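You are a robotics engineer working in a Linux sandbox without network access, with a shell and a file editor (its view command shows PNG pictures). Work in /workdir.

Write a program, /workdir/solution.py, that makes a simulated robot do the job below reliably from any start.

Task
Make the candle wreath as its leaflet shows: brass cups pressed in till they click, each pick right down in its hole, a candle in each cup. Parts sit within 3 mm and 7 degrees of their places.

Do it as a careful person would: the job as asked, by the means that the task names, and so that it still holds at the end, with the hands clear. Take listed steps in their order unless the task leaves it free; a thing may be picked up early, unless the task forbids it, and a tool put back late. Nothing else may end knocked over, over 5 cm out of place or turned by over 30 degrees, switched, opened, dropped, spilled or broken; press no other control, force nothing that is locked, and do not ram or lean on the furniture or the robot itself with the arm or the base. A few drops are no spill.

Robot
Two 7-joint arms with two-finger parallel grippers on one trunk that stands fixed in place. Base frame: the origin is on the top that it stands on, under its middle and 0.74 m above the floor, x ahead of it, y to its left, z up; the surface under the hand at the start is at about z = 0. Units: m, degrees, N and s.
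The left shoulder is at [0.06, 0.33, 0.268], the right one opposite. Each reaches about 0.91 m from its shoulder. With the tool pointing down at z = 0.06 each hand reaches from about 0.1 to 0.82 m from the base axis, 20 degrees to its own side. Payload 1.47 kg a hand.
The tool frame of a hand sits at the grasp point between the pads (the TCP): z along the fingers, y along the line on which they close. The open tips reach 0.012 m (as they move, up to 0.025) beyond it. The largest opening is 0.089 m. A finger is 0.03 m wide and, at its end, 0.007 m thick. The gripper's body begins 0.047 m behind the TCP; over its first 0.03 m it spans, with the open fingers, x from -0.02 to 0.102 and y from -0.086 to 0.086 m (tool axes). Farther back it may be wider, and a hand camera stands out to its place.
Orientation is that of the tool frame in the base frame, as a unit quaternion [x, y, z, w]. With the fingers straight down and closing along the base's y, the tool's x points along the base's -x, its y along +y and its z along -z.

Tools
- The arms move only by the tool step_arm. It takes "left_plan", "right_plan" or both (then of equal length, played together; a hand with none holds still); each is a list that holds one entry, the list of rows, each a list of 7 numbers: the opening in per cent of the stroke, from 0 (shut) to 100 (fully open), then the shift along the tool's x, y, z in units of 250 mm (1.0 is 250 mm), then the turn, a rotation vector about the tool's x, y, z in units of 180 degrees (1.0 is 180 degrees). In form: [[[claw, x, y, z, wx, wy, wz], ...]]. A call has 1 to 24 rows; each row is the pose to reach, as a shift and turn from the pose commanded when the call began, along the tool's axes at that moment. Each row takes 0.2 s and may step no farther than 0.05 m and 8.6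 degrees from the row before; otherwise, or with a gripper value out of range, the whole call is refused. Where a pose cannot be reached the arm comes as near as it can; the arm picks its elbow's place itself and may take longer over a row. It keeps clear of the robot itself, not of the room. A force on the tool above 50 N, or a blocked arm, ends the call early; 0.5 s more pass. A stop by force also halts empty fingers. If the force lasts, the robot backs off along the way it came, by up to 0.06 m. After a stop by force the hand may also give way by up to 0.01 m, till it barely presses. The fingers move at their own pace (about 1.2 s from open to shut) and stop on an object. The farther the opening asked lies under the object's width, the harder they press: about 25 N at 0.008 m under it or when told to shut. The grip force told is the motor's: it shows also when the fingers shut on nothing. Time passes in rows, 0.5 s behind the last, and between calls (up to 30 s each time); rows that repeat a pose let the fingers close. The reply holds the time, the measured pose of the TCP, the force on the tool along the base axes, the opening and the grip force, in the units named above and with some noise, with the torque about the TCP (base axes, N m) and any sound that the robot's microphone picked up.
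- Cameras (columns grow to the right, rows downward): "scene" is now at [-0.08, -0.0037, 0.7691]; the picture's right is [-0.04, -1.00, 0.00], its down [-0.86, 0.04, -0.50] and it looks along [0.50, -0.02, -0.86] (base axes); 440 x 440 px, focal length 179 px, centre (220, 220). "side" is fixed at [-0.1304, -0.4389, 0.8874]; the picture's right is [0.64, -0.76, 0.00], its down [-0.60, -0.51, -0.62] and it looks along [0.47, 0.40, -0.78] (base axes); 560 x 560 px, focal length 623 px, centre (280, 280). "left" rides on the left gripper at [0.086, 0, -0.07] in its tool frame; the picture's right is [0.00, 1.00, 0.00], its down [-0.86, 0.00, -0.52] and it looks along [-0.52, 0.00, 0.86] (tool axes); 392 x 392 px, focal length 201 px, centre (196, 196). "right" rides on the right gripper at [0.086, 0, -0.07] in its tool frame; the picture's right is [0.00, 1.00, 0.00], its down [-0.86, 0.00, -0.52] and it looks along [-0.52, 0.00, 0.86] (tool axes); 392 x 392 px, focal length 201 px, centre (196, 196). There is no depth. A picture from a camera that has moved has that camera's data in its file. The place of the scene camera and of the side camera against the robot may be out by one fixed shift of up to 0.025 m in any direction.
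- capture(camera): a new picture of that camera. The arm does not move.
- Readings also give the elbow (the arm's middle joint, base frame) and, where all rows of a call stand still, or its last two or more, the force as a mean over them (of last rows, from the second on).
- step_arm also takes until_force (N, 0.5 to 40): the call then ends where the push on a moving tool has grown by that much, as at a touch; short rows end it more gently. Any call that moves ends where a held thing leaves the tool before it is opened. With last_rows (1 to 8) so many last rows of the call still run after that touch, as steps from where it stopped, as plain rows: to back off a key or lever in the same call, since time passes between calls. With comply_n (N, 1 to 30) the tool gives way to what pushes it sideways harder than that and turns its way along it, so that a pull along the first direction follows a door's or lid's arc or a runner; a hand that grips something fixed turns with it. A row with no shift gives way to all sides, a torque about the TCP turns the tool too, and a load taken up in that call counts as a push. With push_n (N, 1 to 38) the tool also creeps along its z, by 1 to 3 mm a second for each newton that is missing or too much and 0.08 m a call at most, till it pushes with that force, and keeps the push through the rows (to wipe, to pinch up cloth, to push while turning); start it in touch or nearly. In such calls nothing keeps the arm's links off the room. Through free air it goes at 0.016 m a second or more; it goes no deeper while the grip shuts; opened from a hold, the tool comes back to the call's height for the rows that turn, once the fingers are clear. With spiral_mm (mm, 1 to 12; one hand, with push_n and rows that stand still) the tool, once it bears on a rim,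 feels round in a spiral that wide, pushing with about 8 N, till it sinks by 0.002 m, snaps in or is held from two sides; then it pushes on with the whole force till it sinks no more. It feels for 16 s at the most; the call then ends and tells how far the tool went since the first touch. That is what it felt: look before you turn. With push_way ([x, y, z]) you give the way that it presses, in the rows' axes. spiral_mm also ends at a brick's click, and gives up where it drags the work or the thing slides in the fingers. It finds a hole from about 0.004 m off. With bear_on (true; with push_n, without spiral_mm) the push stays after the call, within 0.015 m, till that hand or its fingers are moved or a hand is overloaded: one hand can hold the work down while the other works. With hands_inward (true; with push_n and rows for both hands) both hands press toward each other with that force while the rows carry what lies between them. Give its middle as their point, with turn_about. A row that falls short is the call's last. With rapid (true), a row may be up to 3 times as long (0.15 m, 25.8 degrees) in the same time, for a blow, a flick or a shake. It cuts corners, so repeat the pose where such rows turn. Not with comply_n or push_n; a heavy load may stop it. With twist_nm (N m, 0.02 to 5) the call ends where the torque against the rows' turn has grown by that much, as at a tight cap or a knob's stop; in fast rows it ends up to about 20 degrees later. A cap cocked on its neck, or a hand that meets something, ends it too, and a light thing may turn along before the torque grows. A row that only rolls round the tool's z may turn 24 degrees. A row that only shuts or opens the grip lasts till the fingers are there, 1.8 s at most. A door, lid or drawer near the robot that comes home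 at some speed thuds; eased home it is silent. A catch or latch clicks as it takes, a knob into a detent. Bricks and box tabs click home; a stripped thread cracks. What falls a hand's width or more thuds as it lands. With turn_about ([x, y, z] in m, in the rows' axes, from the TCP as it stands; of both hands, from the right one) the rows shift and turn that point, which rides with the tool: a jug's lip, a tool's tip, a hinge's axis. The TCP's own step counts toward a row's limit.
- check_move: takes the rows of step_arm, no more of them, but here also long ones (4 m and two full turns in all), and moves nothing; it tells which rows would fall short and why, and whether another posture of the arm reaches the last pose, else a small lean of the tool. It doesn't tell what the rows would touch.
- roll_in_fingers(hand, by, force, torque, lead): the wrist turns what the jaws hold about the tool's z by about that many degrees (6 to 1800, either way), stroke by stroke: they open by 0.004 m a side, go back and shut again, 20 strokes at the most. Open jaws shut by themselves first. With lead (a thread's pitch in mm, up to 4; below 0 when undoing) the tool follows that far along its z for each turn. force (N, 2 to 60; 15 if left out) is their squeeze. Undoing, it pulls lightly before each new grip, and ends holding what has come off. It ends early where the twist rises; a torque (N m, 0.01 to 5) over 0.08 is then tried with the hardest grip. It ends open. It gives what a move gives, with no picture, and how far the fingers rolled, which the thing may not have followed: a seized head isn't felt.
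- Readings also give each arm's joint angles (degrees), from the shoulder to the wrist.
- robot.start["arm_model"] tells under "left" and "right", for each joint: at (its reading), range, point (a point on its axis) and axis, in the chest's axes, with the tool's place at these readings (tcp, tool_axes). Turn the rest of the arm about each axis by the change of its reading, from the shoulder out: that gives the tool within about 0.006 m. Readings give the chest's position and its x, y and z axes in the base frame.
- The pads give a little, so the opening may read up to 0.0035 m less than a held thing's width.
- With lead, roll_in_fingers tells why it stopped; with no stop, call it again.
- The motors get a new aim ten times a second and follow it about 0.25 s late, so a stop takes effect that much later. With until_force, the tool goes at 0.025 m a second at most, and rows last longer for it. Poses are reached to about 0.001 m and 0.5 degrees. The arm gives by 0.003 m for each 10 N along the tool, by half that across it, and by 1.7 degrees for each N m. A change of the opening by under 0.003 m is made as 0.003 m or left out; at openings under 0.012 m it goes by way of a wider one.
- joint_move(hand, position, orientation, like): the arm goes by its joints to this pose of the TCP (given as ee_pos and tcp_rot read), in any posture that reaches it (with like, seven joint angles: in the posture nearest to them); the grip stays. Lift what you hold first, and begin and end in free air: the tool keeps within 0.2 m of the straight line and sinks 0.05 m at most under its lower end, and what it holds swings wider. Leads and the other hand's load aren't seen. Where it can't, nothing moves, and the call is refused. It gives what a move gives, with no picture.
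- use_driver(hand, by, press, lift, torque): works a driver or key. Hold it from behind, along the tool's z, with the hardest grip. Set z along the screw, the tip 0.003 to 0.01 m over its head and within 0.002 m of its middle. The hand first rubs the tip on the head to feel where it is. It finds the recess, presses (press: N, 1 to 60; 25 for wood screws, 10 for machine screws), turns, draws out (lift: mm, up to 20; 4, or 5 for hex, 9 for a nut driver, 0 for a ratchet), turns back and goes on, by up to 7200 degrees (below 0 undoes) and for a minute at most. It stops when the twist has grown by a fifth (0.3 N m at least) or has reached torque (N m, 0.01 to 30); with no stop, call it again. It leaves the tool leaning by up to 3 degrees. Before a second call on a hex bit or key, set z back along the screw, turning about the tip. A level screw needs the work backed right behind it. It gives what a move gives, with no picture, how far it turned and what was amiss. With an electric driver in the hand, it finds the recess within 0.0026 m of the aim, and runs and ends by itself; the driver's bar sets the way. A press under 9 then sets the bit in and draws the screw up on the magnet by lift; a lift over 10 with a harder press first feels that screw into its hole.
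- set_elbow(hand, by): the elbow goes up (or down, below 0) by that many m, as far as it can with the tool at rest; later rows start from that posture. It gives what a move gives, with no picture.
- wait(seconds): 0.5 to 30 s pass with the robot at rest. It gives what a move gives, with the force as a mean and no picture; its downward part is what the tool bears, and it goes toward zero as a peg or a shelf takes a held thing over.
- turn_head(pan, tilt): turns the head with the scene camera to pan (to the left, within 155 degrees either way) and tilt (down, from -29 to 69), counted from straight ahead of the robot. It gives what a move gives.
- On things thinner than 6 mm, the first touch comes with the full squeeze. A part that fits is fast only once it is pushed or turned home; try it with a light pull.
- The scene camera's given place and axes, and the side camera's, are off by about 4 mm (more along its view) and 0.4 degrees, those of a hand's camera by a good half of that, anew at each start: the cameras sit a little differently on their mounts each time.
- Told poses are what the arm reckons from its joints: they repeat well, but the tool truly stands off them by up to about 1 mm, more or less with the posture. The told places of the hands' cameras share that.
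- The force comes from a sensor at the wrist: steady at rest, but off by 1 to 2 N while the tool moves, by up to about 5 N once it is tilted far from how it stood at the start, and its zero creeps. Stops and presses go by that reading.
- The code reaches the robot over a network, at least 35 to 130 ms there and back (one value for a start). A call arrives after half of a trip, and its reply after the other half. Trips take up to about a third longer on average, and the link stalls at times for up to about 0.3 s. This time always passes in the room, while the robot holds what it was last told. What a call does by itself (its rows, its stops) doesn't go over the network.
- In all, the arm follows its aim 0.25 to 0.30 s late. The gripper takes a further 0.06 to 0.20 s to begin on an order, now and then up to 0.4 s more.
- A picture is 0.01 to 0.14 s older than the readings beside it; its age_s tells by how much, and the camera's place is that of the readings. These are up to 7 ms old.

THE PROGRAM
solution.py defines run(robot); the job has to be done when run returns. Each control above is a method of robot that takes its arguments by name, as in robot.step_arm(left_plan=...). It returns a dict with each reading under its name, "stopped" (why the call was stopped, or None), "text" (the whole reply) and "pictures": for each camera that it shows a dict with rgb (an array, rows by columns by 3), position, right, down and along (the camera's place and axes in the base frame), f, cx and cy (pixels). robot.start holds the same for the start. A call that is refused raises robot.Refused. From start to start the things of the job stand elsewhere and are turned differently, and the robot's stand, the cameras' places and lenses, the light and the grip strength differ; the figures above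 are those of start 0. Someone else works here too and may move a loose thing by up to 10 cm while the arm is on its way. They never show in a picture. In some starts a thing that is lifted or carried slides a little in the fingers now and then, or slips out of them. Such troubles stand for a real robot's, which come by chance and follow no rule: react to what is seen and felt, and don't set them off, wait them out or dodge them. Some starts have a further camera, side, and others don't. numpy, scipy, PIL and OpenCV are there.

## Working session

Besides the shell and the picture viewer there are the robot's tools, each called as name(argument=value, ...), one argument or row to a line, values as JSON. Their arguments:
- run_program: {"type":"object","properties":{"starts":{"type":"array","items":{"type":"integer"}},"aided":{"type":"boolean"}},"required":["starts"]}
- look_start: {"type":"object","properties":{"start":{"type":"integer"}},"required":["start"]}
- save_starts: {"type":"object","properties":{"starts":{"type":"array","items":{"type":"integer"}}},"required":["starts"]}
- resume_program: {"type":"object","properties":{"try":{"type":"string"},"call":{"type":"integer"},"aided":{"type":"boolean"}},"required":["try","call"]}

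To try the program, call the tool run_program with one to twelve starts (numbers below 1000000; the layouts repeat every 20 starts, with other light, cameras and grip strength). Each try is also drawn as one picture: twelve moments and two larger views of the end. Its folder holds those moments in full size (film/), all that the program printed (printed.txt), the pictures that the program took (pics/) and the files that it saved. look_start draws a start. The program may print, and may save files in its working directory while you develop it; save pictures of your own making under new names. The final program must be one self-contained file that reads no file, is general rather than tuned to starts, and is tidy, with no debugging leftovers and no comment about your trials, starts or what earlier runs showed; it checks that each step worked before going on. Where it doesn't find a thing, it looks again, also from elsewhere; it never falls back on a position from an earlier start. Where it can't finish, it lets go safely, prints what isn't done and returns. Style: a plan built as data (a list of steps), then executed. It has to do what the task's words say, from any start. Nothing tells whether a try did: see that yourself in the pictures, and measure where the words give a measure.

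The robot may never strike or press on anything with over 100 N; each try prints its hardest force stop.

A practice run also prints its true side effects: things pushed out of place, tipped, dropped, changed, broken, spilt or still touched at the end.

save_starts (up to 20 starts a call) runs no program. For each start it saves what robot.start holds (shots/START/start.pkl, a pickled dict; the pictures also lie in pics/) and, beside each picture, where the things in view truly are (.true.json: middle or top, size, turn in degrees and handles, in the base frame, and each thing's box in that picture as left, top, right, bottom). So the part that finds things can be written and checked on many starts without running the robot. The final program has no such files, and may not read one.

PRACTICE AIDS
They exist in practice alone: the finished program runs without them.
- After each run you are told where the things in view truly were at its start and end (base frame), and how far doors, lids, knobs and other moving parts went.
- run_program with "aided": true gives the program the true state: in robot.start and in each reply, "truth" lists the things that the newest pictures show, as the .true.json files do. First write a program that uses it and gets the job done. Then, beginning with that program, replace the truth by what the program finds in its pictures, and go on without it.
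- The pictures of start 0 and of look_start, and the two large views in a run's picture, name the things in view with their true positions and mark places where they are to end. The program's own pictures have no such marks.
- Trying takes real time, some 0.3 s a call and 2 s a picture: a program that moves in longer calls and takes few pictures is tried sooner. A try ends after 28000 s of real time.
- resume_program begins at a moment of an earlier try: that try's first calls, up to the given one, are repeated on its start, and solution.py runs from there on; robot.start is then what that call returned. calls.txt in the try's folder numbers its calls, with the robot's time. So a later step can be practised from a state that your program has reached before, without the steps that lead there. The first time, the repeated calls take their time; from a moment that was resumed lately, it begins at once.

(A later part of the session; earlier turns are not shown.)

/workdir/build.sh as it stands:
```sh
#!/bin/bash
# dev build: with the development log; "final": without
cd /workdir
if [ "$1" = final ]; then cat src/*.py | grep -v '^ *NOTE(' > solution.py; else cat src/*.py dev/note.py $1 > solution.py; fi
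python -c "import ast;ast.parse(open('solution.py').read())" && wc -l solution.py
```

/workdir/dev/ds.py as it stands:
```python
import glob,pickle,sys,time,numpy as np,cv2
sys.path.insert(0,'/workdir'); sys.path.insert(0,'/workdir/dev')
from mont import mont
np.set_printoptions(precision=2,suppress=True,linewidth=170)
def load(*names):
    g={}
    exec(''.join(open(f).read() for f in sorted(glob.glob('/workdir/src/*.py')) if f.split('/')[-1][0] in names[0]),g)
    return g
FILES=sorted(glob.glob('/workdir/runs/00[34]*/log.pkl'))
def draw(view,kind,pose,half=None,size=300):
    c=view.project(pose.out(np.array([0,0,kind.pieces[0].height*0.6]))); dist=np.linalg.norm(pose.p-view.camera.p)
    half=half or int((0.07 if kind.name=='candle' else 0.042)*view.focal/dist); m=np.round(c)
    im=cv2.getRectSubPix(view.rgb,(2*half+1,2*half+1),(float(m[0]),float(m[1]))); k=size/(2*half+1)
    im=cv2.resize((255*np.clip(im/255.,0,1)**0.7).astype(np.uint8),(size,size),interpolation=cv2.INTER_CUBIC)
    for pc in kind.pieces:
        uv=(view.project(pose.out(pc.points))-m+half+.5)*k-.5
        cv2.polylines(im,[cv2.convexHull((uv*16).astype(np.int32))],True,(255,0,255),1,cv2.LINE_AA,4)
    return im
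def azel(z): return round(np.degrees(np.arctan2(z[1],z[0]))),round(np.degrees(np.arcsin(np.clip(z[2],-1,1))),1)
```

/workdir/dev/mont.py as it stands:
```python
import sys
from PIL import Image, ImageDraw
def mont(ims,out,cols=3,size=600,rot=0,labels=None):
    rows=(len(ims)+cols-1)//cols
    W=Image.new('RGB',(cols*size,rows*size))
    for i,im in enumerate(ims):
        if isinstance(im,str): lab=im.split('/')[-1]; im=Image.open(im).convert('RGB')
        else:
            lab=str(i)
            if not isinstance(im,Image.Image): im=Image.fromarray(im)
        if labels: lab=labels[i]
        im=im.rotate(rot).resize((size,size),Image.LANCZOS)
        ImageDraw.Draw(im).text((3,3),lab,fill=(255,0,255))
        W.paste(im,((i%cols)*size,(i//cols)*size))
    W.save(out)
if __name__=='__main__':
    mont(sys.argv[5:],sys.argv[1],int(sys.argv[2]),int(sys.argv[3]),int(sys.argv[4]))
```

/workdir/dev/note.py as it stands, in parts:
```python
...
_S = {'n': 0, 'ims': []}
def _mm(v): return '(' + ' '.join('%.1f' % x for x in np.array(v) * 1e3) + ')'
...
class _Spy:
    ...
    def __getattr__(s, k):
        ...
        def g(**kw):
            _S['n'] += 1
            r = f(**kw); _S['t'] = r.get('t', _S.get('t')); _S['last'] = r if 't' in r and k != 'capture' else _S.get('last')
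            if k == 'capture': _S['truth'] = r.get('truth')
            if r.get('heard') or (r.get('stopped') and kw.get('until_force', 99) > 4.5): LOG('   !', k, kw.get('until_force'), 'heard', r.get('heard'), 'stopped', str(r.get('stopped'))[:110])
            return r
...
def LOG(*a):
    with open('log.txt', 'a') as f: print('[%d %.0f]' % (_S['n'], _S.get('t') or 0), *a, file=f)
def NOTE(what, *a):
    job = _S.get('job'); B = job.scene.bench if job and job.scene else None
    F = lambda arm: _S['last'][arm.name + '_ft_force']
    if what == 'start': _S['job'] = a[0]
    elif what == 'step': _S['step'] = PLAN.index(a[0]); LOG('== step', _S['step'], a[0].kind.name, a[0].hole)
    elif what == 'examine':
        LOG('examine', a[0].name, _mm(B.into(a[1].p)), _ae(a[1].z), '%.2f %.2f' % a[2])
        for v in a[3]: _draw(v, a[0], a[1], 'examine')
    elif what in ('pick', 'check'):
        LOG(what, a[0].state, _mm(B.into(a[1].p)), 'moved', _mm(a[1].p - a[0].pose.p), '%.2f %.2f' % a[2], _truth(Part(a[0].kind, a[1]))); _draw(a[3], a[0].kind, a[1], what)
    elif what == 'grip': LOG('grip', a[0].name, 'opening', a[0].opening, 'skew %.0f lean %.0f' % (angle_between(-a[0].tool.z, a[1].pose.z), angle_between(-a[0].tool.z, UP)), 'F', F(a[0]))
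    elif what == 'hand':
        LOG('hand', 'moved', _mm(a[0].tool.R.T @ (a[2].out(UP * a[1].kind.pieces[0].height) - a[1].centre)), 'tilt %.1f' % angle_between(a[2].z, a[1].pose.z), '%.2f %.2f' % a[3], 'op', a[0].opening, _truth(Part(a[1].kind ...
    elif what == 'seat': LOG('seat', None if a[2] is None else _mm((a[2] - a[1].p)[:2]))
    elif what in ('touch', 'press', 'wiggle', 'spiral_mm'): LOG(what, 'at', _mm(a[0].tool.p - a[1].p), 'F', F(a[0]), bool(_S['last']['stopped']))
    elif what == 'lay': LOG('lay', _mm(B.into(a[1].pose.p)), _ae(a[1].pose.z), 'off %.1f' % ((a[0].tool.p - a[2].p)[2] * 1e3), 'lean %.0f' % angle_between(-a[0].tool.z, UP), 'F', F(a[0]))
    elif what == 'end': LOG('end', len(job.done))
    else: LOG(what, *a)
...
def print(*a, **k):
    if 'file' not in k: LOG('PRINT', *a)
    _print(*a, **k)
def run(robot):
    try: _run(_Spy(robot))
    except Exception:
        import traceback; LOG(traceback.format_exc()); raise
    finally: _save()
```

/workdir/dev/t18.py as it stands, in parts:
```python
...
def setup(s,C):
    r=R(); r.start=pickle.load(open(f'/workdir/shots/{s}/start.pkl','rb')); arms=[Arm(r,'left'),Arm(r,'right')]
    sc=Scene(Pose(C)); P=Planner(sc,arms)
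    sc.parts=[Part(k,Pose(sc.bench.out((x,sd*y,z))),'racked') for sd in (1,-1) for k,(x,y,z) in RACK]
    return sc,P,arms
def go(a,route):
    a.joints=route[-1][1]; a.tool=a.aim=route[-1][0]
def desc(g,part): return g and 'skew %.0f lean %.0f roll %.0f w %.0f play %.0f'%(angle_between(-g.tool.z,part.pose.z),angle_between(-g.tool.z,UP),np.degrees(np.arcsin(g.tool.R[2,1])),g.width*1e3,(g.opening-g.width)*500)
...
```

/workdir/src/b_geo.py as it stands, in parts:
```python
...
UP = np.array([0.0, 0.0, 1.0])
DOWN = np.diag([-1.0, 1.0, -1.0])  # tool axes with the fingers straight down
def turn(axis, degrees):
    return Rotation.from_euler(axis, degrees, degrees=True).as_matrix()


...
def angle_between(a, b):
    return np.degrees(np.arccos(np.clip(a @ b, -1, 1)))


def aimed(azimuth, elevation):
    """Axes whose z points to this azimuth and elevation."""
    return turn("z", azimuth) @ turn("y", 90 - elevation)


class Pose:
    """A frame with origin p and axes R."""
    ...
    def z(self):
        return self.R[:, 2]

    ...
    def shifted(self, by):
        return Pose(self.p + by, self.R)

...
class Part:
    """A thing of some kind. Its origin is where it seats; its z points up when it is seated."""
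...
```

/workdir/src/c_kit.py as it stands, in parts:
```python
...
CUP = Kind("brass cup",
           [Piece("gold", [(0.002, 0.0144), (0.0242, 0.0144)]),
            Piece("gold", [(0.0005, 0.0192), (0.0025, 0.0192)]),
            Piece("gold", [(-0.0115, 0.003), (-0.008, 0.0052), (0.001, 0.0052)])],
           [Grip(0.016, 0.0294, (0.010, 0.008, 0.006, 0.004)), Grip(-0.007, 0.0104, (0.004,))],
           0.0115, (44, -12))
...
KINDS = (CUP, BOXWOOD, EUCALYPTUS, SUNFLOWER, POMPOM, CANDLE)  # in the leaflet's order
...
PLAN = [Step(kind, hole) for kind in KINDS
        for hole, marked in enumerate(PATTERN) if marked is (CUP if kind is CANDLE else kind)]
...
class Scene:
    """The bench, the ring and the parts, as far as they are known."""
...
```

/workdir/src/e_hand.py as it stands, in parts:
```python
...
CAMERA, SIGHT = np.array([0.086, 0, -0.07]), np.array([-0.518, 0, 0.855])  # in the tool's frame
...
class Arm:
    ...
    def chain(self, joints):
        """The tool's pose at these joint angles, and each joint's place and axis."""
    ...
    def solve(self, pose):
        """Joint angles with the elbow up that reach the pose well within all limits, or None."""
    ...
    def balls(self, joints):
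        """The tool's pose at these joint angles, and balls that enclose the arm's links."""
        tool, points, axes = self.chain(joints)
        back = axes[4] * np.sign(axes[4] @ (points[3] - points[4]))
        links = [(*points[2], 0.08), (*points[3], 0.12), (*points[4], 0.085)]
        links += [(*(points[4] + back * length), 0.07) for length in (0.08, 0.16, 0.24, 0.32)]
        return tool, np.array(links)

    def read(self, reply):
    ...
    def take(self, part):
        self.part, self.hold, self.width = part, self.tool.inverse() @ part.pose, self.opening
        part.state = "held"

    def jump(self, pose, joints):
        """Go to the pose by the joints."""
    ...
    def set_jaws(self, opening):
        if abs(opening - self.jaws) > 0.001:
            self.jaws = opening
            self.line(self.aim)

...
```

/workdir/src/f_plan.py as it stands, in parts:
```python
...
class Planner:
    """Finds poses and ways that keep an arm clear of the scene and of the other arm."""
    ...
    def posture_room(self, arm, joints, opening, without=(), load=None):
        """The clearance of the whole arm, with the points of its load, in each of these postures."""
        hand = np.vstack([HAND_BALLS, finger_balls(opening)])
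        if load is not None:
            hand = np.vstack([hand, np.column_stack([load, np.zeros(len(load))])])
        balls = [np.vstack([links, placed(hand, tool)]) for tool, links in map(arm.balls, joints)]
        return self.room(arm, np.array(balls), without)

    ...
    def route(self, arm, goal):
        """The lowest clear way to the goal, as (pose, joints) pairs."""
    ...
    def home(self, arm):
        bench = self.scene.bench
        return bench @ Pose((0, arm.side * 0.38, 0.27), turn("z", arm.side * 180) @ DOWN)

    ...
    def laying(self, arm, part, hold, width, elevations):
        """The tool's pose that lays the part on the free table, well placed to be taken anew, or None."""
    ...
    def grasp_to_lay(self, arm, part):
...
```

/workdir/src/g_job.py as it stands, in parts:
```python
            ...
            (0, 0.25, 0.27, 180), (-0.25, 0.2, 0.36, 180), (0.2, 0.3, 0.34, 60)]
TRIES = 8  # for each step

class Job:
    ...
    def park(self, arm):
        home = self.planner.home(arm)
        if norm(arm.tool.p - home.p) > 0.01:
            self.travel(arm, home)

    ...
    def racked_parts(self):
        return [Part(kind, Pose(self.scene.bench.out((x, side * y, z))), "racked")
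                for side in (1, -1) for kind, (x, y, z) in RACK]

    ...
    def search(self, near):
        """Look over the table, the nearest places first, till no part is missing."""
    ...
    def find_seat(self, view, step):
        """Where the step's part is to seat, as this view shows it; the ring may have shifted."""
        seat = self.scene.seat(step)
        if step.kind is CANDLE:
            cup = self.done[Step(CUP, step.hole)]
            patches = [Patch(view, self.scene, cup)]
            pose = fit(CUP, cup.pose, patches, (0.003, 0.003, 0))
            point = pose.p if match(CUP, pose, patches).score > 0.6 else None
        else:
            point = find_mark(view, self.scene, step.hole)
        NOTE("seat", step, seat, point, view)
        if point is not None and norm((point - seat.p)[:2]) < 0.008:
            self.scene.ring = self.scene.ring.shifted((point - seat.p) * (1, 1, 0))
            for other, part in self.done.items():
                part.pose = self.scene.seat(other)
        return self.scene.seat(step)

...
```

```bash
cd /workdir; cat > dev/ex5.py <<'EOF'
def _run(robot):
    job=Job(robot); NOTE('start',job)
    T=robot.start['truth']; c=[t['centre'] for t in T if t['name']=='red candle']; ys=sorted(t[1] for t in c)
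    C=np.array([c[0][0]-0.105,(ys[0]+ys[-1])/2,0])
    job.scene=sc=Scene(Pose(C)); job.planner=P=Planner(sc,job.arms); sc.parts=job.racked_parts()
    for a in job.arms: job.park(a)
    D=lambda q:str(np.degrees(q).round().astype(int))
    LOG('limits',D(job.arms[1].limits.T))
    def hop(arm,pose,tag):
        q=arm.solve(pose)
        if q is None: LOG(tag,'no ik'); return
        q0=arm.joints; t0=_S['t']; room=P.posture_room(arm,np.linspace(q0,q,12),0.03).min()
        if room<0.01: LOG(tag,'no room'); return
        try: arm.jump(pose,q); e=''
        except Exception as ex: e=repr(ex)
        LOG(tag,'from',D(q0),'like',D(q),'got',D(arm.joints),'dt %.1f'%(_S['t']-t0),'room %.0f'%(room*1e3),e)
    arm=job.arms[1]; arm.set_jaws(0.03)
    A=Pose(C+(-0.0594,-0.436,0.09),np.array([[0.02,-1,0],[-1,-0.02,0.05],[-0.05,0,-1.]])); A.R=Rotation.from_matrix(A.R).as_matrix()
    for az in (30,-30,60,120,180,-120):
        for flip in (0,180):
            hop(arm,A,'A')
            R=turn('z',az)@turn('y',50)@turn('z',flip)@DOWN
            hop(arm,Pose(C+(0.005,-0.487,0.12),R),'az%d flip%d'%(az,flip))
EOF
./build.sh dev/ex5.py
```

```text
1372 solution.py
```

run_program(
  starts=[21],
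  aided=true,
)

```text
start 21: the program ran to its end; ended at 46 s after 21 calls; force stops 0; side effects: none; picture: runs/009_start21/film.png
truly, at the start (base frame, m): red candle middle [0.485, -0.245, 0.055], turned -90.0 degrees; boxwood pick middle [0.275, -0.245, 0.045], turned -90.0 degrees; sunflower pick middle [0.45, -0.132, 0.021], turned 129.0 degrees; eucalyptus pick middle [0.345, -0.245, 0.045], turned -90.0 degrees; red candle middle [0.485, -0.175, 0.055], turned -90.0 degrees; boxwood pick middle [0.275, -0.175, 0.045], turned -90.0 degrees; check pompom pick middle [0.415, -0.245, 0.045], turned -90.0 degrees; eucalyptus pick middle [0.345, -0.175, 0.045], turned -90.0 degrees; red candle middle [0.485, 0.315, 0.055], turned -90.0 degrees; boxwood pick middle [0.275, 0.315, 0.045], turned -90.0 degrees; sunflower pick middle [0.415, 0.245, 0.039], turned -90.0 degrees; eucalyptus pick middle [0.345, 0.315, 0.045], turned -90.0 degrees; red candle middle [0.485, 0.245, 0.055], turned -90.0 degrees; boxwood pick middle [0.275, 0.245, 0.045], turned -90.0 degrees; check pompom pick middle [0.415, 0.315, 0.045], turned -90.0 degrees; eucalyptus pick middle [0.345, 0.245, 0.045], turned -90.0 degrees
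truly, at the end (base frame, m): red candle middle [0.485, -0.245, 0.055], turned -90.0 degrees; boxwood pick middle [0.275, -0.245, 0.045], turned -90.0 degrees; sunflower pick middle [0.45, -0.132, 0.021], turned 129.0 degrees; eucalyptus pick middle [0.345, -0.245, 0.045], turned -90.0 degrees; red candle middle [0.485, -0.175, 0.055], turned -90.0 degrees; boxwood pick middle [0.275, -0.175, 0.045], turned -90.0 degrees; check pompom pick middle [0.415, -0.245, 0.045], turned -90.0 degrees; eucalyptus pick middle [0.345, -0.175, 0.045], turned -90.0 degrees; red candle middle [0.485, 0.315, 0.055], turned -90.0 degrees; boxwood pick middle [0.275, 0.315, 0.045], turned -90.0 degrees; sunflower pick middle [0.415, 0.245, 0.039], turned -90.0 degrees; eucalyptus pick middle [0.345, 0.315, 0.045], turned -90.0 degrees; red candle middle [0.485, 0.245, 0.055], turned -90.0 degrees; boxwood pick middle [0.275, 0.245, 0.045], turned -90.0 degrees; check pompom pick middle [0.415, 0.315, 0.045], turned -90.0 degrees; eucalyptus pick middle [0.345, 0.245, 0.045], turned -90.0 degrees
```

```bash
cd /workdir; cut -c1-220 runs/009_start21/log.txt
```

```text
[2 7] limits [[-175 -116 -175   -3 -175  -95 -175]
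 [ 175  118  175  181  175  178  175]]
[4 11] A from [ -1 -31  -1 138   0  72  -2] like [-17 -25   0 166   4  40  69] got [-18 -25   1 166   5  40  68] dt 2.2 room 30 
[5 13] az30 flip0 from [-18 -25   1 166   5  40  68] like [ -3  19   0 118 -25  88 158] got [ -6  19   2 118 -26  89 158] dt 2.5 room 30 
[6 16] A from [ -6  19   2 118 -26  89 158] like [-17 -25   0 166   4  40  69] got [-17 -25   0 166   5  40  68] dt 2.5 room 30 
[7 18] az30 flip180 from [-17 -25   0 166   5  40  68] like [ -3  19   0 118 -25  88 -22] got [ -3  19   0 118 -25  88 -22] dt 2.5 room 30 
[8 21] A from [ -3  19   0 118 -25  88 -22] like [-17 -25   0 166   4  40  69] got [-17 -25   0 166   5  40  68] dt 2.6 room 30 
[8 21] az-30 flip0 no ik
[9 22] A from [-17 -25   0 166   5  40  68] like [-17 -25   0 166   4  40  69] got [-17 -25   0 166   4  40  68] dt 0.8 room 29 
[9 22] az-30 flip180 no room
[10 23] A from [-17 -25   0 166   4  40  68] like [-17 -25   0 166   4  40  69] got [-17 -25   0 166   4  40  68] dt 0.8 room 30 
[11 25] az60 flip0 from [-17 -25   0 166   4  40  68] like [  4   8   0 134 -41  76 148] got [  0   8   4 134 -41  76 149] dt 2.3 room 30 
[12 27] A from [  0   8   4 134 -41  76 149] like [-17 -25   0 166   4  40  69] got [-17 -26   1 166   4  40  69] dt 2.3 room 30 
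[13 30] az60 flip180 from [-17 -26   1 166   4  40  69] like [  4   8   0 134 -41  76 -32] got [  4   8   0 134 -41  76 -32] dt 2.8 room 15 
[14 33] A from [  4   8   0 134 -41  76 -32] like [-17 -25   0 166   4  40  69] got [-16 -25   0 166   4  40  70] dt 2.7 room 15 
[15 35] az120 flip0 from [-16 -25   0 166   4  40  70] like [ -4 -21   0 167 -90  39 134] got [ -5 -21   1 167 -90  39 134] dt 2.6 room 30 
[16 38] A from [ -5 -21   1 167 -90  39 134] like [-17 -25   0 166   4  40  69] got [-17 -25   0 166   4  40  69] dt 2.7 room 30 
[17 41] az120 flip180 from [-17 -25   0 166   4  40  69] like [ -4 -21   0 167 -90  39 -46] got [ -5 -21   1 167 -90  39 -46] dt 3.0 room 15 
[18 44] A from [ -5 -21   1 167 -90  39 -46] like [-17 -25   0 166   4  40  69] got [-16 -25   0 166   4  40  69] dt 3.0 room 14 
[18 44] az180 flip0 no ik
[19 45] A from [-16 -25   0 166   4  40  69] like [-17 -25   0 166   4  40  69] got [-16 -25   0 166   4  40  69] dt 0.8 room 30 
[19 45] az180 flip180 no ik
[20 46] A from [-16 -25   0 166   4  40  69] like [-17 -25   0 166   4  40  69] got [-16 -25   0 166   4  40  69] dt 0.8 room 30 
[20 46] az-120 flip0 no room
[21 46] A from [-16 -25   0 166   4  40  69] like [-17 -25   0 166   4  40  69] got [-16 -25   0 166   4  40  69] dt 0.8 room 30 
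[21 46] az-120 flip180 no room
```

```bash
cd /workdir; cat > dev/t20.py <<'EOF'
from t18 import *
C=np.array([0.33,-0.065,0]); sc,P,arms=setup(3,C); a=arms[0]
sc.parts=[p for p in sc.parts if p.kind is not CUP]
for b in arms: go(b,P.route(b,P.home(b)))
L=[Part(CUP,Pose(C+np.array(p)/1e3,aimed(az,el))) for p,az,el in [((83.5,410.2,18.1),89,-11.4),((-29.4,420.3,17.8),88,-9.6)]]; sc.parts+=L
part=L[0]
g=P.grasp_to_lay(a,part); print(desc(g,part),g.tool.R)
for flip in (0,180):
    t=Pose(g.tool.p,g.tool.R@turn('z',flip)); a.tool=a.aim=t; a.joints=a.solve(t); a.part=None; part.pose=Pose(C+np.array((83.5,410.2,18.1))/1e3,aimed(89,-11.4))
    if a.joints is None: continue
    a.opening=.029; a.take(part); a.tool=t.shifted(UP*0.06); a.joints=a.solve(a.tool); 
    tool=P.laying(a,part,a.hold,a.width,part.kind.rests); r=P.route(a,tool.shifted(UP*0.05))
    print(np.degrees(a.joints).round(),a.tool.p,Rotation.from_matrix(a.tool.R).as_quat())
    for pose,q in r:
        print(pose.p,azel(-pose.z),np.degrees(q).round(),Rotation.from_matrix(pose.R).as_quat())
        for q2 in np.linspace(a.joints,q,7): tl,links=a.balls(q2); print('   ',(tl.p-C)*1e3,(links[2,:3]-C)*1e3,(links[1,:3]-C)*1e3)
EOF
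python dev/t20.py
```

```text
skew 96 lean 5 roll 0 w 29 play 8 [[ 0.02  1.   -0.  ]
 [ 1.   -0.02 -0.09]
 [-0.09  0.   -1.  ]]
[ -8.  -7.   0. 150.   9.  38.  74.] [0.41 0.37 0.09] [ 0.71  0.7  -0.03  0.03]
[0.33 0.43 0.16] (90, np.float64(40.0)) [ -47.   -1.    0.  137.   32.   86. -151.] [-0.64  0.64 -0.3  -0.3 ]
    [ 83.88 432.43  91.06] [ 10.99 435.92 338.71] [-254.6   397.35  565.25]
    [ 63.08 454.4   91.  ] [ 14.18 469.58 344.05] [-249.95  400.4   564.93]
    [ 43.56 469.3   95.42] [ 13.14 504.39 349.39] [-245.87  404.5   564.52]
    [ 27.01 478.91 104.58] [  7.65 539.79 354.73] [-242.51  409.55  564.02]
    [ 14.32 485.37 118.61] [ -2.41 575.21 360.08] [-240.04  415.44  563.42]
    [  5.57 490.89 137.5 ] [-17.11 610.04 365.43] [-238.59  422.02  562.74]
    [ -0.   497.49 161.09] [-36.41 643.66 370.77] [-238.3   429.12  561.97]
[0.33 0.43 0.09] (90, np.float64(40.0)) [ -46.    9.    0.  139.   34.   75. -157.] [-0.64  0.64 -0.3  -0.3 ]
    [ 83.88 432.43  91.06] [ 10.99 435.92 338.71] [-254.6   397.35  565.25]
    [ 62.6  454.05  80.61] [ 15.01 468.81 333.94] [-241.73  402.46  564.2 ]
    [ 42.49 468.97  74.13] [ 14.99 502.99 328.58] [-230.    410.33  562.53]
    [ 25.36 478.73  71.77] [ 10.69 537.92 322.65] [-219.87  420.73  560.24]
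    [ 12.38 485.28  73.55] [  1.92 573.05 316.14] [-211.76  433.37  557.33]
    [  4.03 490.81  79.41] [-11.4  607.77 309.07] [-206.05  447.89  553.8 ]
    [ -0.   497.49  89.14] [-29.29 641.46 301.45] [-203.04  463.88  549.68]
[  -8.   -7.    0.  150.    9.   38. -106.] [0.41 0.37 0.09] [-0.7   0.71 -0.03 -0.03]
[0.33 0.43 0.08] (90, np.float64(84.0)) [ -24.  -18.    0.  162.    9.   39. -121.] [-0.71  0.71 -0.04 -0.04]
    [ 83.88 432.43  91.06] [ 10.94 435.91 338.71] [-254.65  397.34  565.25]
    [ 70.93 446.41  90.24] [ -0.99 446.85 338.21] [-263.83  396.31  565.6 ]
    [ 57.47 459.28  89.15] [-13.32 456.79 337.43] [-272.87  394.45  565.66]
    [ 43.56 471.04  87.77] [-25.97 465.71 336.37] [-281.7   391.77  565.44]
    [ 29.28 481.66  86.11] [-38.87 473.62 335.02] [-290.27  388.28  564.93]
    [ 14.74 491.15  84.18] [-51.95 480.5  333.38] [-298.5   384.02  564.13]
    [ -0.01 499.51  81.97] [-65.13 486.38 331.47] [-306.35  379.02  563.05]
```

```bash
cd /workdir; cat > dev/ex5.py <<'EOF'
def _run(robot):
    job=Job(robot); NOTE('start',job)
    T=robot.start['truth']; c=[t['centre'] for t in T if t['name']=='red candle']; ys=sorted(t[1] for t in c)
    C=np.array([c[0][0]-0.105,(ys[0]+ys[-1])/2,0])
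    job.scene=sc=Scene(Pose(C)); job.planner=P=Planner(sc,job.arms); sc.parts=job.racked_parts()
    for a in job.arms: job.park(a)
    D=lambda q:str(np.degrees(q).round().astype(int))
    def hop(arm,q,tag):
        q=np.radians(q); pose=arm.chain(q)[0]
        q0=arm.joints; t0=_S['t']; room=P.posture_room(arm,np.linspace(q0,q,12),0.03).min()
        if room<0.01: LOG(tag,'no room'); return
        try: arm.jump(pose,q); e=''
        except Exception as ex: e=repr(ex)
        LOG(tag,'like',D(q),'got',D(arm.joints),'dt %.1f'%(_S['t']-t0),'room %.0f'%(room*1e3),e)
    arm=job.arms[0]; arm.set_jaws(0.03)
    for r in (140,150,156,160,163,166,169,-140,-156,-160,-163,-166,-169):
        hop(arm,[-25,-10,0,130,20,80,np.sign(r)*100],'base')
        hop(arm,[-35,-1,0,127,32,86,r],'roll')
    for e in (160,166,169,172,175):
        hop(arm,[-25,-10,0,130,20,80,0],'base')
        hop(arm,[-15,-45,0,e,5,40,0],'elbow')
    for w in (20,10,0,-10):
        hop(arm,[-25,-10,0,130,20,80,0],'base')
        hop(arm,[-15,-25,0,160,5,w,0],'wrist')
    for r in (100,130,150):
        hop(arm,[-25,-10,0,130,20,80,-r],'base')
        hop(arm,[-35,-1,0,127,32,86,r],'swing')
EOF
./build.sh dev/ex5.py
```

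```text
1376 solution.py
```

run_program(
  starts=[23],
  aided=true,
)

```text
start 23: the program ran to its end; ended at 126 s after 51 calls; force stops 0; side effects: none; picture: runs/010_start23/film.png
truly, at the start (base frame, m): red candle middle [0.435, -0.345, 0.055], turned -90.0 degrees; boxwood pick middle [0.225, -0.345, 0.045], turned -90.0 degrees; sunflower pick middle [0.365, -0.275, 0.039], turned -90.0 degrees; eucalyptus pick middle [0.295, -0.345, 0.045], turned -90.0 degrees; red candle middle [0.435, -0.275, 0.055], turned -90.0 degrees; boxwood pick middle [0.225, -0.275, 0.045], turned -90.0 degrees; check pompom pick middle [0.365, -0.345, 0.045], turned -90.0 degrees; eucalyptus pick middle [0.295, -0.275, 0.045], turned -90.0 degrees; red candle middle [0.435, 0.215, 0.055], turned -90.0 degrees; boxwood pick middle [0.225, 0.215, 0.045], turned -90.0 degrees; sunflower pick middle [0.365, 0.145, 0.039], turned -90.0 degrees; eucalyptus pick middle [0.295, 0.215, 0.045], turned -90.0 degrees; red candle middle [0.435, 0.145, 0.055], turned -90.0 degrees; boxwood pick middle [0.225, 0.145, 0.045], turned -90.0 degrees; check pompom pick middle [0.365, 0.215, 0.045], turned -90.0 degrees; eucalyptus pick middle [0.295, 0.145, 0.045], turned -90.0 degrees
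truly, at the end (base frame, m): red candle middle [0.435, -0.345, 0.055], turned -90.0 degrees; boxwood pick middle [0.225, -0.345, 0.045], turned -90.0 degrees; sunflower pick middle [0.365, -0.275, 0.039], turned -90.0 degrees; eucalyptus pick middle [0.295, -0.345, 0.045], turned -90.0 degrees; red candle middle [0.435, -0.275, 0.055], turned -90.0 degrees; boxwood pick middle [0.225, -0.275, 0.045], turned -90.0 degrees; check pompom pick middle [0.365, -0.345, 0.045], turned -90.0 degrees; eucalyptus pick middle [0.295, -0.275, 0.045], turned -90.0 degrees; red candle middle [0.435, 0.215, 0.055], turned -90.0 degrees; boxwood pick middle [0.225, 0.215, 0.045], turned -90.0 degrees; sunflower pick middle [0.365, 0.145, 0.039], turned -90.0 degrees; eucalyptus pick middle [0.295, 0.215, 0.045], turned -90.0 degrees; red candle middle [0.435, 0.145, 0.055], turned -90.0 degrees; boxwood pick middle [0.225, 0.145, 0.045], turned -90.0 degrees; check pompom pick middle [0.365, 0.215, 0.045], turned -90.0 degrees; eucalyptus pick middle [0.295, 0.145, 0.045], turned -90.0 degrees
```

```bash
cd /workdir; cut -c1-220 runs/010_start23/log.txt | grep -v base
```

```text
[5 13] roll like [-35  -1   0 127  32  86 140] got [-28  -1  -6 127  32  86 140] dt 1.6 room 112 
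[7 16] roll like [-35  -1   0 127  32  86 150] got [-28  -1  -7 127  32  86 150] dt 1.7 room 112 
[9 20] roll like [-35  -1   0 127  32  86 156] got [-28  -1  -7 127  32  86 156] dt 1.9 room 112 
[11 24] roll like [-35  -1   0 127  32  86 160] got [-28  -1  -7 127  32  86 160] dt 2.0 room 112 
[13 28] roll like [-35  -1   0 127  32  86 163] got [-28  -1  -7 127  32  86 163] dt 2.0 room 112 
[15 32] roll like [-35  -1   0 127  32  86 166] got [-27  -1  -8 127  32  86 166] dt 2.1 room 112 
[17 36] roll like [-35  -1   0 127  32  86 169] got [-27  -1  -8 127  32  86 169] dt 2.1 room 112 
[19 44] roll like [ -35   -1    0  127   32   86 -140] got [ -26   -1   -9  127   32   86 -140] dt 1.6 room 112 
[21 47] roll like [ -35   -1    0  127   32   86 -156] got [ -24   -1  -11  127   32   86 -156] dt 1.8 room 112 
[23 51] roll like [ -35   -1    0  127   32   86 -160] got [ -23   -1  -12  127   32   86 -160] dt 1.9 room 112 
[25 55] roll like [ -35   -1    0  127   32   86 -163] got [ -27   -1   -8  127   32   86 -163] dt 2.0 room 112 
[27 59] roll like [ -35   -1    0  127   32   86 -166] got [ -26   -1  -10  127   32   86 -166] dt 2.1 room 112 
[29 64] roll like [ -35   -1    0  127   32   86 -169] got [ -24   -1  -11  127   32   86 -169] dt 2.1 room 112 
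[31 69] elbow like [-15 -45   0 160   5  40   0] got [-15 -45   0 160   5  40   0] dt 1.7 room 60 
[33 72] elbow like [-15 -45   0 166   5  40   0] got [-15 -45   0 166   5  40   0] dt 1.6 room 29 
[35 76] elbow like [-15 -45   0 169   5  40   0] got [-15 -45   0 169   5  40   0] dt 1.6 room 14 
[36 77] elbow no room
[37 78] elbow no room
[39 81] wrist like [-15 -25   0 160   5  20   0] got [-15 -25   0 160   5  20   0] dt 2.0 room 60 
[41 85] wrist like [-15 -25   0 160   5  10   0] got [-15 -25   0 160   6  10  -1] dt 2.1 room 60 
[43 90] wrist like [-15 -25   0 160   5   0   0] got [-15 -25   0 160   5   0  -1] dt 2.4 room 60 
[45 94] wrist like [-15 -25   0 160   5 -10   0] got [-14 -25   0 160   6 -10  -1] dt 2.5 room 60 
[47 102] swing like [-35  -1   0 127  32  86 100] got [-32  -1  -3 127  32  86 100] dt 4.7 room 112 
[49 113] swing like [-35  -1   0 127  32  86 130] got [-33  -1  -2 127  32  86 130] dt 5.9 room 112 
[51 126] swing like [-35  -1   0 127  32  86 150] got [-33  -1  -2 127  32  86 150] dt 6.7 room 112 
```

```bash
cd /workdir; python - <<'EOF'
def sub(f,a,b,n=1):
    s=open(f).read(); assert s.count(a)>=1,(f,a); open(f,'w').write(s.replace(a,b,n))
sub('dev/note.py',"""            r = f(**kw); _S['t']""","""            if k == 'joint_move': _mv('jump %s to %s like %s' % (kw['hand'], _mm(kw['position']), np.round(kw['like']).astype(int)), kw['orientation'] and np.round(kw['orientation'], 4).tolist())
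            try: r = f(**kw)
            except Exception as e: _mv('   refused', e); _S['n'] -= 1; raise
            if k == 'joint_move': _mv('   got', _mm(r[kw['hand'] + '_ee_pos']), np.round(r[kw['hand'] + '_joint angles']).astype(int), r.get('stopped') or '')
            _S['t']""")
sub('dev/note.py',"""kw.get('until_force', 99) > 4.5)""","""kw.get('until_force', 99) > 5.5 and 'spiral_mm' not in kw)""")
sub('dev/note.py',"""def NOTE(what, *a):
""","""def _mv(*a):
    with open('moves.txt', 'a') as f: print('[%d %.0f]' % (_S['n'], _S.get('t') or 0), *a, file=f)
def _dump(tag):
    import pickle
    job = _S.get('job')
    if not job or not job.scene: return
    sc = job.scene; pz = lambda p: p and (p.p, p.R); ix = lambda p: sc.parts.index(p) if p in sc.parts else None
    d = dict(tag=tag, call=_S['n'], step=_S.get('step'), start={k: v for k, v in job.robot.start.items() if k != 'pictures'}, bench=pz(sc.bench), ring=pz(sc.ring),
             parts=[(p.kind.name, pz(p.pose), p.state) for p in sc.parts], done={PLAN.index(s): ix(p) for s, p in job.done.items()}, in_work=ix(job.in_work),
             arms=[dict(camera_error=a.camera_error, white=a.white, aim=pz(a.aim), tool=pz(a.tool), hold=pz(a.hold), jaws=a.jaws, opening=a.opening, joints=a.joints, part=ix(a.part), width=getattr(a, 'width', 0)) for a in job.arms])
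    with open('states.pkl', 'ab') as f: pickle.dump(d, f)
class _Stop(BaseException): pass
def NOTE(what, *a):
    if what == 'step' and PLAN.index(a[0]) >= _S.get('until', 99): raise _Stop()
    if what == 'attempt': return _dump('attempt')
""")
sub('dev/note.py',"""    if 'file' not in k: LOG('PRINT', *a)
""","""    if 'file' not in k: LOG('PRINT', *a); _dump(str(a[0]))
""")
sub('dev/note.py',"""    except Exception:
        import traceback""","""    except _Stop: pass
    except Exception:
        import traceback""")
sub('src/g_job.py','''        seat = self.scene.seat(step)
        free = ''','''        NOTE("attempt")
        seat = self.scene.seat(step)
        free = ''')
sub('src/g_job.py','TRIES = 8','TRIES = 4')
EOF
echo "_S['until']=3" > dev/ex6.py; ./build.sh dev/ex6.py
```

```text
1370 solution.py
```

run_program(
  starts=[21,23],
  aided=true,
)

```text
start 21: the program ran to its end; ended at 360 s after 172 calls; force stops 2, the hardest at 50 N; side effects: advent cup0 is still touched; picture: runs/011_start21/film.png
truly, at the start (base frame, m): red candle middle [0.485, -0.245, 0.055], turned -90.0 degrees; boxwood pick middle [0.275, -0.245, 0.045], turned -90.0 degrees; sunflower pick middle [0.45, -0.132, 0.021], turned 129.0 degrees; eucalyptus pick middle [0.345, -0.245, 0.045], turned -90.0 degrees; red candle middle [0.485, -0.175, 0.055], turned -90.0 degrees; boxwood pick middle [0.275, -0.175, 0.045], turned -90.0 degrees; check pompom pick middle [0.415, -0.245, 0.045], turned -90.0 degrees; eucalyptus pick middle [0.345, -0.175, 0.045], turned -90.0 degrees; red candle middle [0.485, 0.315, 0.055], turned -90.0 degrees; boxwood pick middle [0.275, 0.315, 0.045], turned -90.0 degrees; sunflower pick middle [0.415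, 0.245, 0.039], turned -90.0 degrees; eucalyptus pick middle [0.345, 0.315, 0.045], turned -90.0 degrees; red candle middle [0.485, 0.245, 0.055], turned -90.0 degrees; boxwood pick middle [0.275, 0.245, 0.045], turned -90.0 degrees; check pompom pick middle [0.415, 0.315, 0.045], turned -90.0 degrees; eucalyptus pick middle [0.345, 0.245, 0.045], turned -90.0 degrees
truly, at the end (base frame, m): red candle middle [0.485, -0.245, 0.055], turned -90.0 degrees; boxwood pick middle [0.275, -0.245, 0.045], turned -90.0 degrees; sunflower pick middle [0.45, -0.132, 0.021], turned 129.0 degrees; eucalyptus pick middle [0.345, -0.245, 0.045], turned -90.0 degrees; red candle middle [0.485, -0.175, 0.055], turned -90.0 degrees; boxwood pick middle [0.275, -0.175, 0.045], turned -90.0 degrees; check pompom pick middle [0.415, -0.245, 0.045], turned -90.0 degrees; eucalyptus pick middle [0.345, -0.175, 0.045], turned -90.0 degrees; red candle middle [0.485, 0.315, 0.055], turned -90.0 degrees; boxwood pick middle [0.275, 0.315, 0.045], turned -90.0 degrees; sunflower pick middle [0.415, 0.245, 0.039], turned -90.0 degrees; eucalyptus pick middle [0.345, 0.315, 0.045], turned -90.0 degrees; red candle middle [0.485, 0.245, 0.055], turned -90.0 degrees; boxwood pick middle [0.275, 0.245, 0.045], turned -90.0 degrees; check pompom pick middle [0.415, 0.315, 0.045], turned -90.0 degrees; eucalyptus pick middle [0.345, 0.245, 0.045], turned -90.0 degrees
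Hole 2: it found no way there; nothing moved.
Hole 10: the right arm was stopped on its way.
Hole 10: the right arm was stopped on its way.
Hole 10: the right arm was stopped on its way.
Hole 10: it found no way there; nothing moved.
While standing clear: it found no way there; nothing moved.
While standing clear: it found no way there; nothing moved.

start 23: the program ran to its end; ended at 274 s after 135 calls; force stops 0; side effects: none; picture: runs/011_start23/film.png
truly, at the start (base frame, m): red candle middle [0.435, -0.345, 0.055], turned -90.0 degrees; boxwood pick middle [0.225, -0.345, 0.045], turned -90.0 degrees; sunflower pick middle [0.365, -0.275, 0.039], turned -90.0 degrees; eucalyptus pick middle [0.295, -0.345, 0.045], turned -90.0 degrees; red candle middle [0.435, -0.275, 0.055], turned -90.0 degrees; boxwood pick middle [0.225, -0.275, 0.045], turned -90.0 degrees; check pompom pick middle [0.365, -0.345, 0.045], turned -90.0 degrees; eucalyptus pick middle [0.295, -0.275, 0.045], turned -90.0 degrees; red candle middle [0.435, 0.215, 0.055], turned -90.0 degrees; boxwood pick middle [0.225, 0.215, 0.045], turned -90.0 degrees; sunflower pick middle [0.365, 0.145, 0.039], turned -90.0 degrees; eucalyptus pick middle [0.295, 0.215, 0.045], turned -90.0 degrees; red candle middle [0.435, 0.145, 0.055], turned -90.0 degrees; boxwood pick middle [0.225, 0.145, 0.045], turned -90.0 degrees; check pompom pick middle [0.365, 0.215, 0.045], turned -90.0 degrees; eucalyptus pick middle [0.295, 0.145, 0.045], turned -90.0 degrees
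truly, at the end (base frame, m): red candle middle [0.435, -0.345, 0.055], turned -90.0 degrees; boxwood pick middle [0.225, -0.345, 0.045], turned -90.0 degrees; sunflower pick middle [0.365, -0.275, 0.039], turned -90.0 degrees; eucalyptus pick middle [0.295, -0.345, 0.045], turned -90.0 degrees; red candle middle [0.435, -0.275, 0.055], turned -90.0 degrees; boxwood pick middle [0.225, -0.275, 0.045], turned -90.0 degrees; check pompom pick middle [0.365, -0.345, 0.045], turned -90.0 degrees; eucalyptus pick middle [0.295, -0.275, 0.045], turned -90.0 degrees; red candle middle [0.435, 0.215, 0.055], turned -90.0 degrees; boxwood pick middle [0.225, 0.215, 0.045], turned -90.0 degrees; sunflower pick middle [0.365, 0.145, 0.039], turned -90.0 degrees; eucalyptus pick middle [0.295, 0.215, 0.045], turned -90.0 degrees; red candle middle [0.435, 0.145, 0.055], turned -90.0 degrees; boxwood pick middle [0.225, 0.145, 0.045], turned -90.0 degrees; check pompom pick middle [0.365, 0.215, 0.045], turned -90.0 degrees; eucalyptus pick middle [0.295, 0.145, 0.045], turned -90.0 degrees
Hole 2: it found no way there; nothing moved.
Hole 2: it found no way there; nothing moved.
Hole 2: it found no way there; nothing moved.
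Hole 2: it found no way there; nothing moved.
While standing clear: it found no way there; nothing moved.
While standing clear: it found no way there; nothing moved.
Hole 6: it found no way there; nothing moved.
Hole 6: the brass cup isn't where it was.
```

```bash
cd /workdir; grep -B6 -A3 -m2 -E "stopped|refused" runs/011_start21/moves.txt | cut -c1-200; echo; grep -B6 -A3 -m2 -E "stopped|refused" runs/011_start23/moves.txt | cut -c1-200
```

```text
[79 163]    got (382.4 528.8 100.8) [-38  -5   6 146   1  39  28] 
[81 166] jump left to (375.2 524.8 101.0) like [-32  -7   0 148   0  39 148] [0.0, 1.0, 0.0, 0.0]
[81 166]    got (375.0 524.6 100.6) [-36  -7   4 148   1  39 148] 
[83 169] jump left to (339.2 487.4 104.7) like [-30 -17   0 156   2  41  63] [0.6811, 0.7321, -0.0082, 0.0088]
[83 169]    got (339.5 487.7 104.7) [-29 -17  -1 156   1  41  63] 
[90 184] jump left to (460.3 530.0 90.1) like [ -45   38    0   96   35   93 -149] [-0.6206, 0.6256, -0.3255, -0.3428]
[90 184]    refused it found no way there; nothing moved
[91 188] jump left to (460.3 530.0 90.1) like [ -45   38    0   96   35   93 -149] [-0.6206, 0.6256, -0.3255, -0.3428]
[91 188]    got (460.7 529.4 90.2) [ -46   38    2   96   34   92 -149] 
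[97 206] jump left to (458.5 520.3 100.2) like [ -26    6    0  133    0   41 -134] [-0.5878, 0.809, 0.0, 0.0]
--
[129 262]    got (302.2 115.1 146.9) [ 37 -25   2 156   8  45 127] 
[136 278] jump left to (379.9 415.0 270.0) like [-15 -29   0 137   0  72 -15] [1.0, -0.0004, 0.0, 0.0]
[136 278]    got (380.2 415.3 269.6) [-14 -28   0 137   0  72 -15] 
[137 282] jump right to (319.0 -415.4 105.3) like [-24 -25   0 162  12  47  56] [0.7127, -0.6965, -0.0594, -0.0581]
[137 282]    got (318.6 -415.6 105.8) [-23 -25  -1 162  12  47  57] 
[144 296] jump right to (390.0 -452.8 87.7) like [ -17   36    0   99   -5  101 -151] [0.3329, 0.8189, -0.0843, -0.4598]
[144 296]    got (368.5 -416.2 97.3) [ -25    1   -6  140   27   64 -113] stopped (right hand): the force on the tool passed its limit at 50 N (the readings are from after the stop); the commanded pos
[146 304] jump right to (390.0 -452.8 87.7) like [ -17   36    0   99   -5  101 -151] [0.3329, 0.8189, -0.0843, -0.4598]
[146 304]    got (368.6 -415.9 156.3) [ -25   -5   -6  136   24   74 -109] stopped (right hand): the arm was blocked; the commanded pose is now the measured one
[147 307] jump right to (390.0 -452.8 87.7) like [ -17   36    0   99   -5  101 -151] [0.3329, 0.8189, -0.0843, -0.4598]

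[52 94]    got (315.7 366.6 121.5) [ -8 -35   0 167   0  48 -20] 
[54 97] jump left to (282.9 409.5 155.5) like [-20 -46   0 166   0  59  88] [0.5878, 0.809, 0.0, 0.0]
[54 97]    got (282.7 409.6 156.1) [-20 -46   0 166   0  60  88] 
[56 100] jump left to (413.9 371.1 104.3) like [ -7 -10   0 150   0  40  83] [0.7111, 0.7031, 0.0003, -0.0003]
[56 100]    got (414.4 370.7 104.4) [ -8 -10   1 150   0  40  83] 
[63 114] jump left to (327.3 430.8 90.3) like [ -47   14    0  135   33   82 -158] [-0.6207, 0.6252, -0.3231, -0.3456]
[63 114]    refused it found no way there; nothing moved
[64 120] jump left to (327.3 430.8 90.3) like [ -47   14    0  135   33   82 -158] [-0.6207, 0.6252, -0.3231, -0.3456]
[64 120]    refused it found no way there; nothing moved
[64 120] jump left to (327.3 430.8 90.3) like [ -47   14    0  135   33   82 -158] [-0.6207, 0.6252, -0.3231, -0.3456]
[64 120]    refused it found no way there; nothing moved
[64 120] jump left to (327.3 430.8 90.3) like [ -47   14    0  135   33   82 -158] [-0.6207, 0.6252, -0.3231, -0.3456]
```

```bash
cd /workdir; cat > dev/st.py <<'EOF'
from ds import *
globals().update(G:=load('abcdefg'))
class Rb: Refused=KeyError
def states(run):
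    out=[]; f=open(f'/workdir/runs/{run}/states.pkl','rb')
    while True:
        try: out.append(pickle.load(f))
        except EOFError: return out
def restore(d,robot=None):
    r=robot or Rb(); r.start=d['start']; job=Job(r); pz=lambda x: x and Pose(*x); K={k.name:k for k in KINDS}
    job.scene=sc=Scene(pz(d['bench'])); sc.ring=pz(d['ring']); job.planner=Planner(sc,job.arms)
    sc.parts=[Part(K[n],pz(p),s) for n,p,s in d['parts']]; job.done={PLAN[s]:sc.parts[i] for s,i in d['done'].items()}
    job.in_work=None if d['in_work'] is None else sc.parts[d['in_work']]
    for a,x in zip(job.arms,d['arms']):
        for k,v in x.items(): setattr(a,k,pz(v) if k in('aim','tool','hold') else (None if v is None else sc.parts[v]) if k=='part' else v)
    return job
def desc(g,part): return g and 'skew %.0f lean %.0f roll %.0f w %.0f play %.0f'%(angle_between(-g.tool.z,part.pose.z),angle_between(-g.tool.z,UP),np.degrees(np.arcsin(g.tool.R[2,1])),g.width*1e3,(g.opening-g.width)*500)
EOF
cat > dev/t21.py <<'EOF'
from st import *
import re
for run in ('011_start21','011_start23'):
    job=restore(states(run)[0]); L=open(f'runs/{run}/moves.txt').read().split('\n'); last={}
    for l,n in zip(L,L[1:]):
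        if 'jump' not in l: continue
        h=l.split()[3]; a=job.arms[h=='right']; q=np.radians([float(x) for x in re.search(r'like \[(.*?)\]',l)[1].split()])
        if h in last:
            q0=last[h]
            T=[a.chain(x)[0] for x in np.linspace(q0,q,21)]; z=np.array([t.p[2] for t in T]); 
            lean=max(angle_between(-t.z,UP) for t in T); bad='refused' in n or 'stopped' in n
            cam=min(t.out(CAMERA)[2] for t in T)
            if lean>25 or bad: print(run[-2:],l.split(']')[0],h,'dip %.0f lean %.0f swing %.0f cam %.0f'%((min(z[0],z[-1])-z.min())*1e3,lean,np.degrees(q[6]-q0[6]),cam*1e3),np.degrees(q0).round(),np.degrees(q).round(),'BAD' if bad else '')
        if 'got' in n: last[h]=np.radians([float(x) for x in re.search(r'\) \[(.*?)\]',n)[1].split()])
EOF
python dev/t21.py
```

```text
21 [71 142 left dip 7 lean 51 swing -213 cam 131 [-24.   4.   3. 133.   5.  44.  58.] [ -50.   26.    0.  114.   29.   85. -155.] 
21 [77 161 left dip 8 lean 51 swing 64 cam 166 [ -50.   26.    0.  114.   28.   85. -155.] [-31.  -6.   0. 147.   0.  39. -91.] 
21 [90 184 left dip 0 lean 56 swing -212 cam 147 [-29. -17.  -1. 156.   1.  41.  63.] [ -45.   38.    0.   96.   35.   93. -149.] BAD
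21 [91 188 left dip 0 lean 56 swing -212 cam 147 [-29. -17.  -1. 156.   1.  41.  63.] [ -45.   38.    0.   96.   35.   93. -149.] 
21 [97 206 left dip 18 lean 56 swing 15 cam 169 [ -46.   38.    2.   96.   34.   92. -149.] [ -26.    6.    0.  133.    0.   41. -134.] 
21 [103 215 left dip 0 lean 41 swing 25 cam 176 [-24.   6.  -2. 132.   0.  41. 105.] [ -9.  -3.   0. 153. -81.  35. 130.] 
21 [110 228 left dip 0 lean 41 swing -26 cam 195 [-12.  -3.   3. 153. -81.  34. 130.] [-15. -14.   0. 149. -64.  35. 104.] 
21 [111 230 left dip 6 lean 41 swing -13 cam 238 [-14. -14.  -1. 149. -65.  36. 105.] [ 26.   0.   0. 126.   7.  54.  92.] 
21 [120 249 left dip 9 lean 40 swing 29 cam 227 [ 11.   1.  14. 127.   6.  52.  92.] [ -1. -18.   0. 152. -50.  57. 121.] 
21 [121 251 left dip 0 lean 40 swing 14 cam 196 [ -3. -18.   2. 152. -49.  57. 121.] [ -4.  -5.   0. 154. -60.  48. 135.] 
21 [128 261 left dip 0 lean 40 swing -15 cam 196 [ -6.  -5.   2. 154. -60.  48. 135.] [-11. -14.   0. 153. -57.  49. 120.] 
21 [129 262 left dip 10 lean 40 swing 7 cam 210 [ -9. -14.  -2. 153. -57.  50. 121.] [ 39. -25.   0. 156.   6.  45. 128.] 
21 [144 296 right dip 0 lean 56 swing -208 cam 144 [-23. -25.  -1. 162.  12.  47.  57.] [ -17.   36.    0.   99.   -5.  101. -151.] BAD
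21 [146 304 right dip 0 lean 56 swing -38 cam 185 [ -25.    1.   -6.  140.   27.   64. -113.] [ -17.   36.    0.   99.   -5.  101. -151.] BAD
21 [147 307 right dip 0 lean 56 swing -42 cam 185 [ -25.   -5.   -6.  136.   24.   74. -109.] [ -17.   36.    0.   99.   -5.  101. -151.] BAD
21 [148 310 right dip 0 lean 56 swing -31 cam 185 [ -24.    2.   -6.  130.   20.   80. -120.] [ -17.   36.    0.   99.   -5.  101. -151.] 
21 [154 325 right dip 0 lean 56 swing 22 cam 176 [ -18.   36.    2.   99.   -5.  101. -151.] [ -21.  -13.    0.  153.    0.   39. -129.] 
21 [167 349 right dip 0 lean 45 swing -196 cam 146 [-17.  -4.  -2. 144.  16.  43.  68.] [ -23.   -3.    0.  153.  108.   26. -128.] BAD
21 [168 354 right dip 0 lean 45 swing -196 cam 146 [-17.  -4.  -2. 144.  16.  43.  68.] [ -23.   -3.    0.  153.  108.   26. -128.] BAD
21 [168 354 right dip 0 lean 45 swing -196 cam 146 [-17.  -4.  -2. 144.  16.  43.  68.] [ -23.   -3.    0.  153.  108.   26. -128.] BAD
23 [63 114 left dip 18 lean 57 swing -241 cam 113 [ -8. -10.   1. 150.   0.  40.  83.] [ -47.   14.    0.  135.   33.   82. -158.] BAD
23 [64 120 left dip 18 lean 57 swing -241 cam 113 [ -8. -10.   1. 150.   0.  40.  83.] [ -47.   14.    0.  135.   33.   82. -158.] BAD
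23 [64 120 left dip 18 lean 57 swing -241 cam 113 [ -8. -10.   1. 150.   0.  40.  83.] [ -47.   14.    0.  135.   33.   82. -158.] BAD
23 [64 120 left dip 18 lean 57 swing -241 cam 113 [ -8. -10.   1. 150.   0.  40.  83.] [ -47.   14.    0.  135.   33.   82. -158.] BAD
23 [64 120 left dip 18 lean 57 swing -241 cam 113 [ -8. -10.   1. 150.   0.  40.  83.] [ -47.   14.    0.  135.   33.   82. -158.] BAD
23 [64 120 left dip 18 lean 57 swing -241 cam 113 [ -8. -10.   1. 150.   0.  40.  83.] [ -47.   14.    0.  135.   33.   82. -158.] BAD
23 [72 150 left dip 0 lean 44 swing -213 cam 146 [-22. -31.   0. 167.  13.  48.  59.] [ -43.    5.    0.  141.   30.   72. -154.] BAD
23 [73 157 left dip 0 lean 44 swing -213 cam 146 [-22. -31.   0. 167.  13.  48.  59.] [ -43.    5.    0.  141.   30.   72. -154.] 
23 [79 177 left dip 4 lean 44 swing 75 cam 170 [ -40.    5.   -3.  141.   31.   72. -154.] [-19. -25.   0. 164.   0.  41. -79.] 
23 [98 208 left dip 12 lean 40 swing 231 cam 134 [-25. -15.  -3. 157.  -1.  38. -88.] [ 18. -14.   0. 161. -47.  57. 143.] 
23 [105 225 left dip 0 lean 40 swing -15 cam 201 [ 16. -14.   2. 161. -46.  57. 143.] [ 10. -28.   0. 162. -46.  63. 128.] 
23 [106 226 left dip 15 lean 40 swing 19 cam 209 [ 12. -28.  -2. 162. -46.  63. 128.] [ 57. -16.   0. 149.   4.  42. 147.] 
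```

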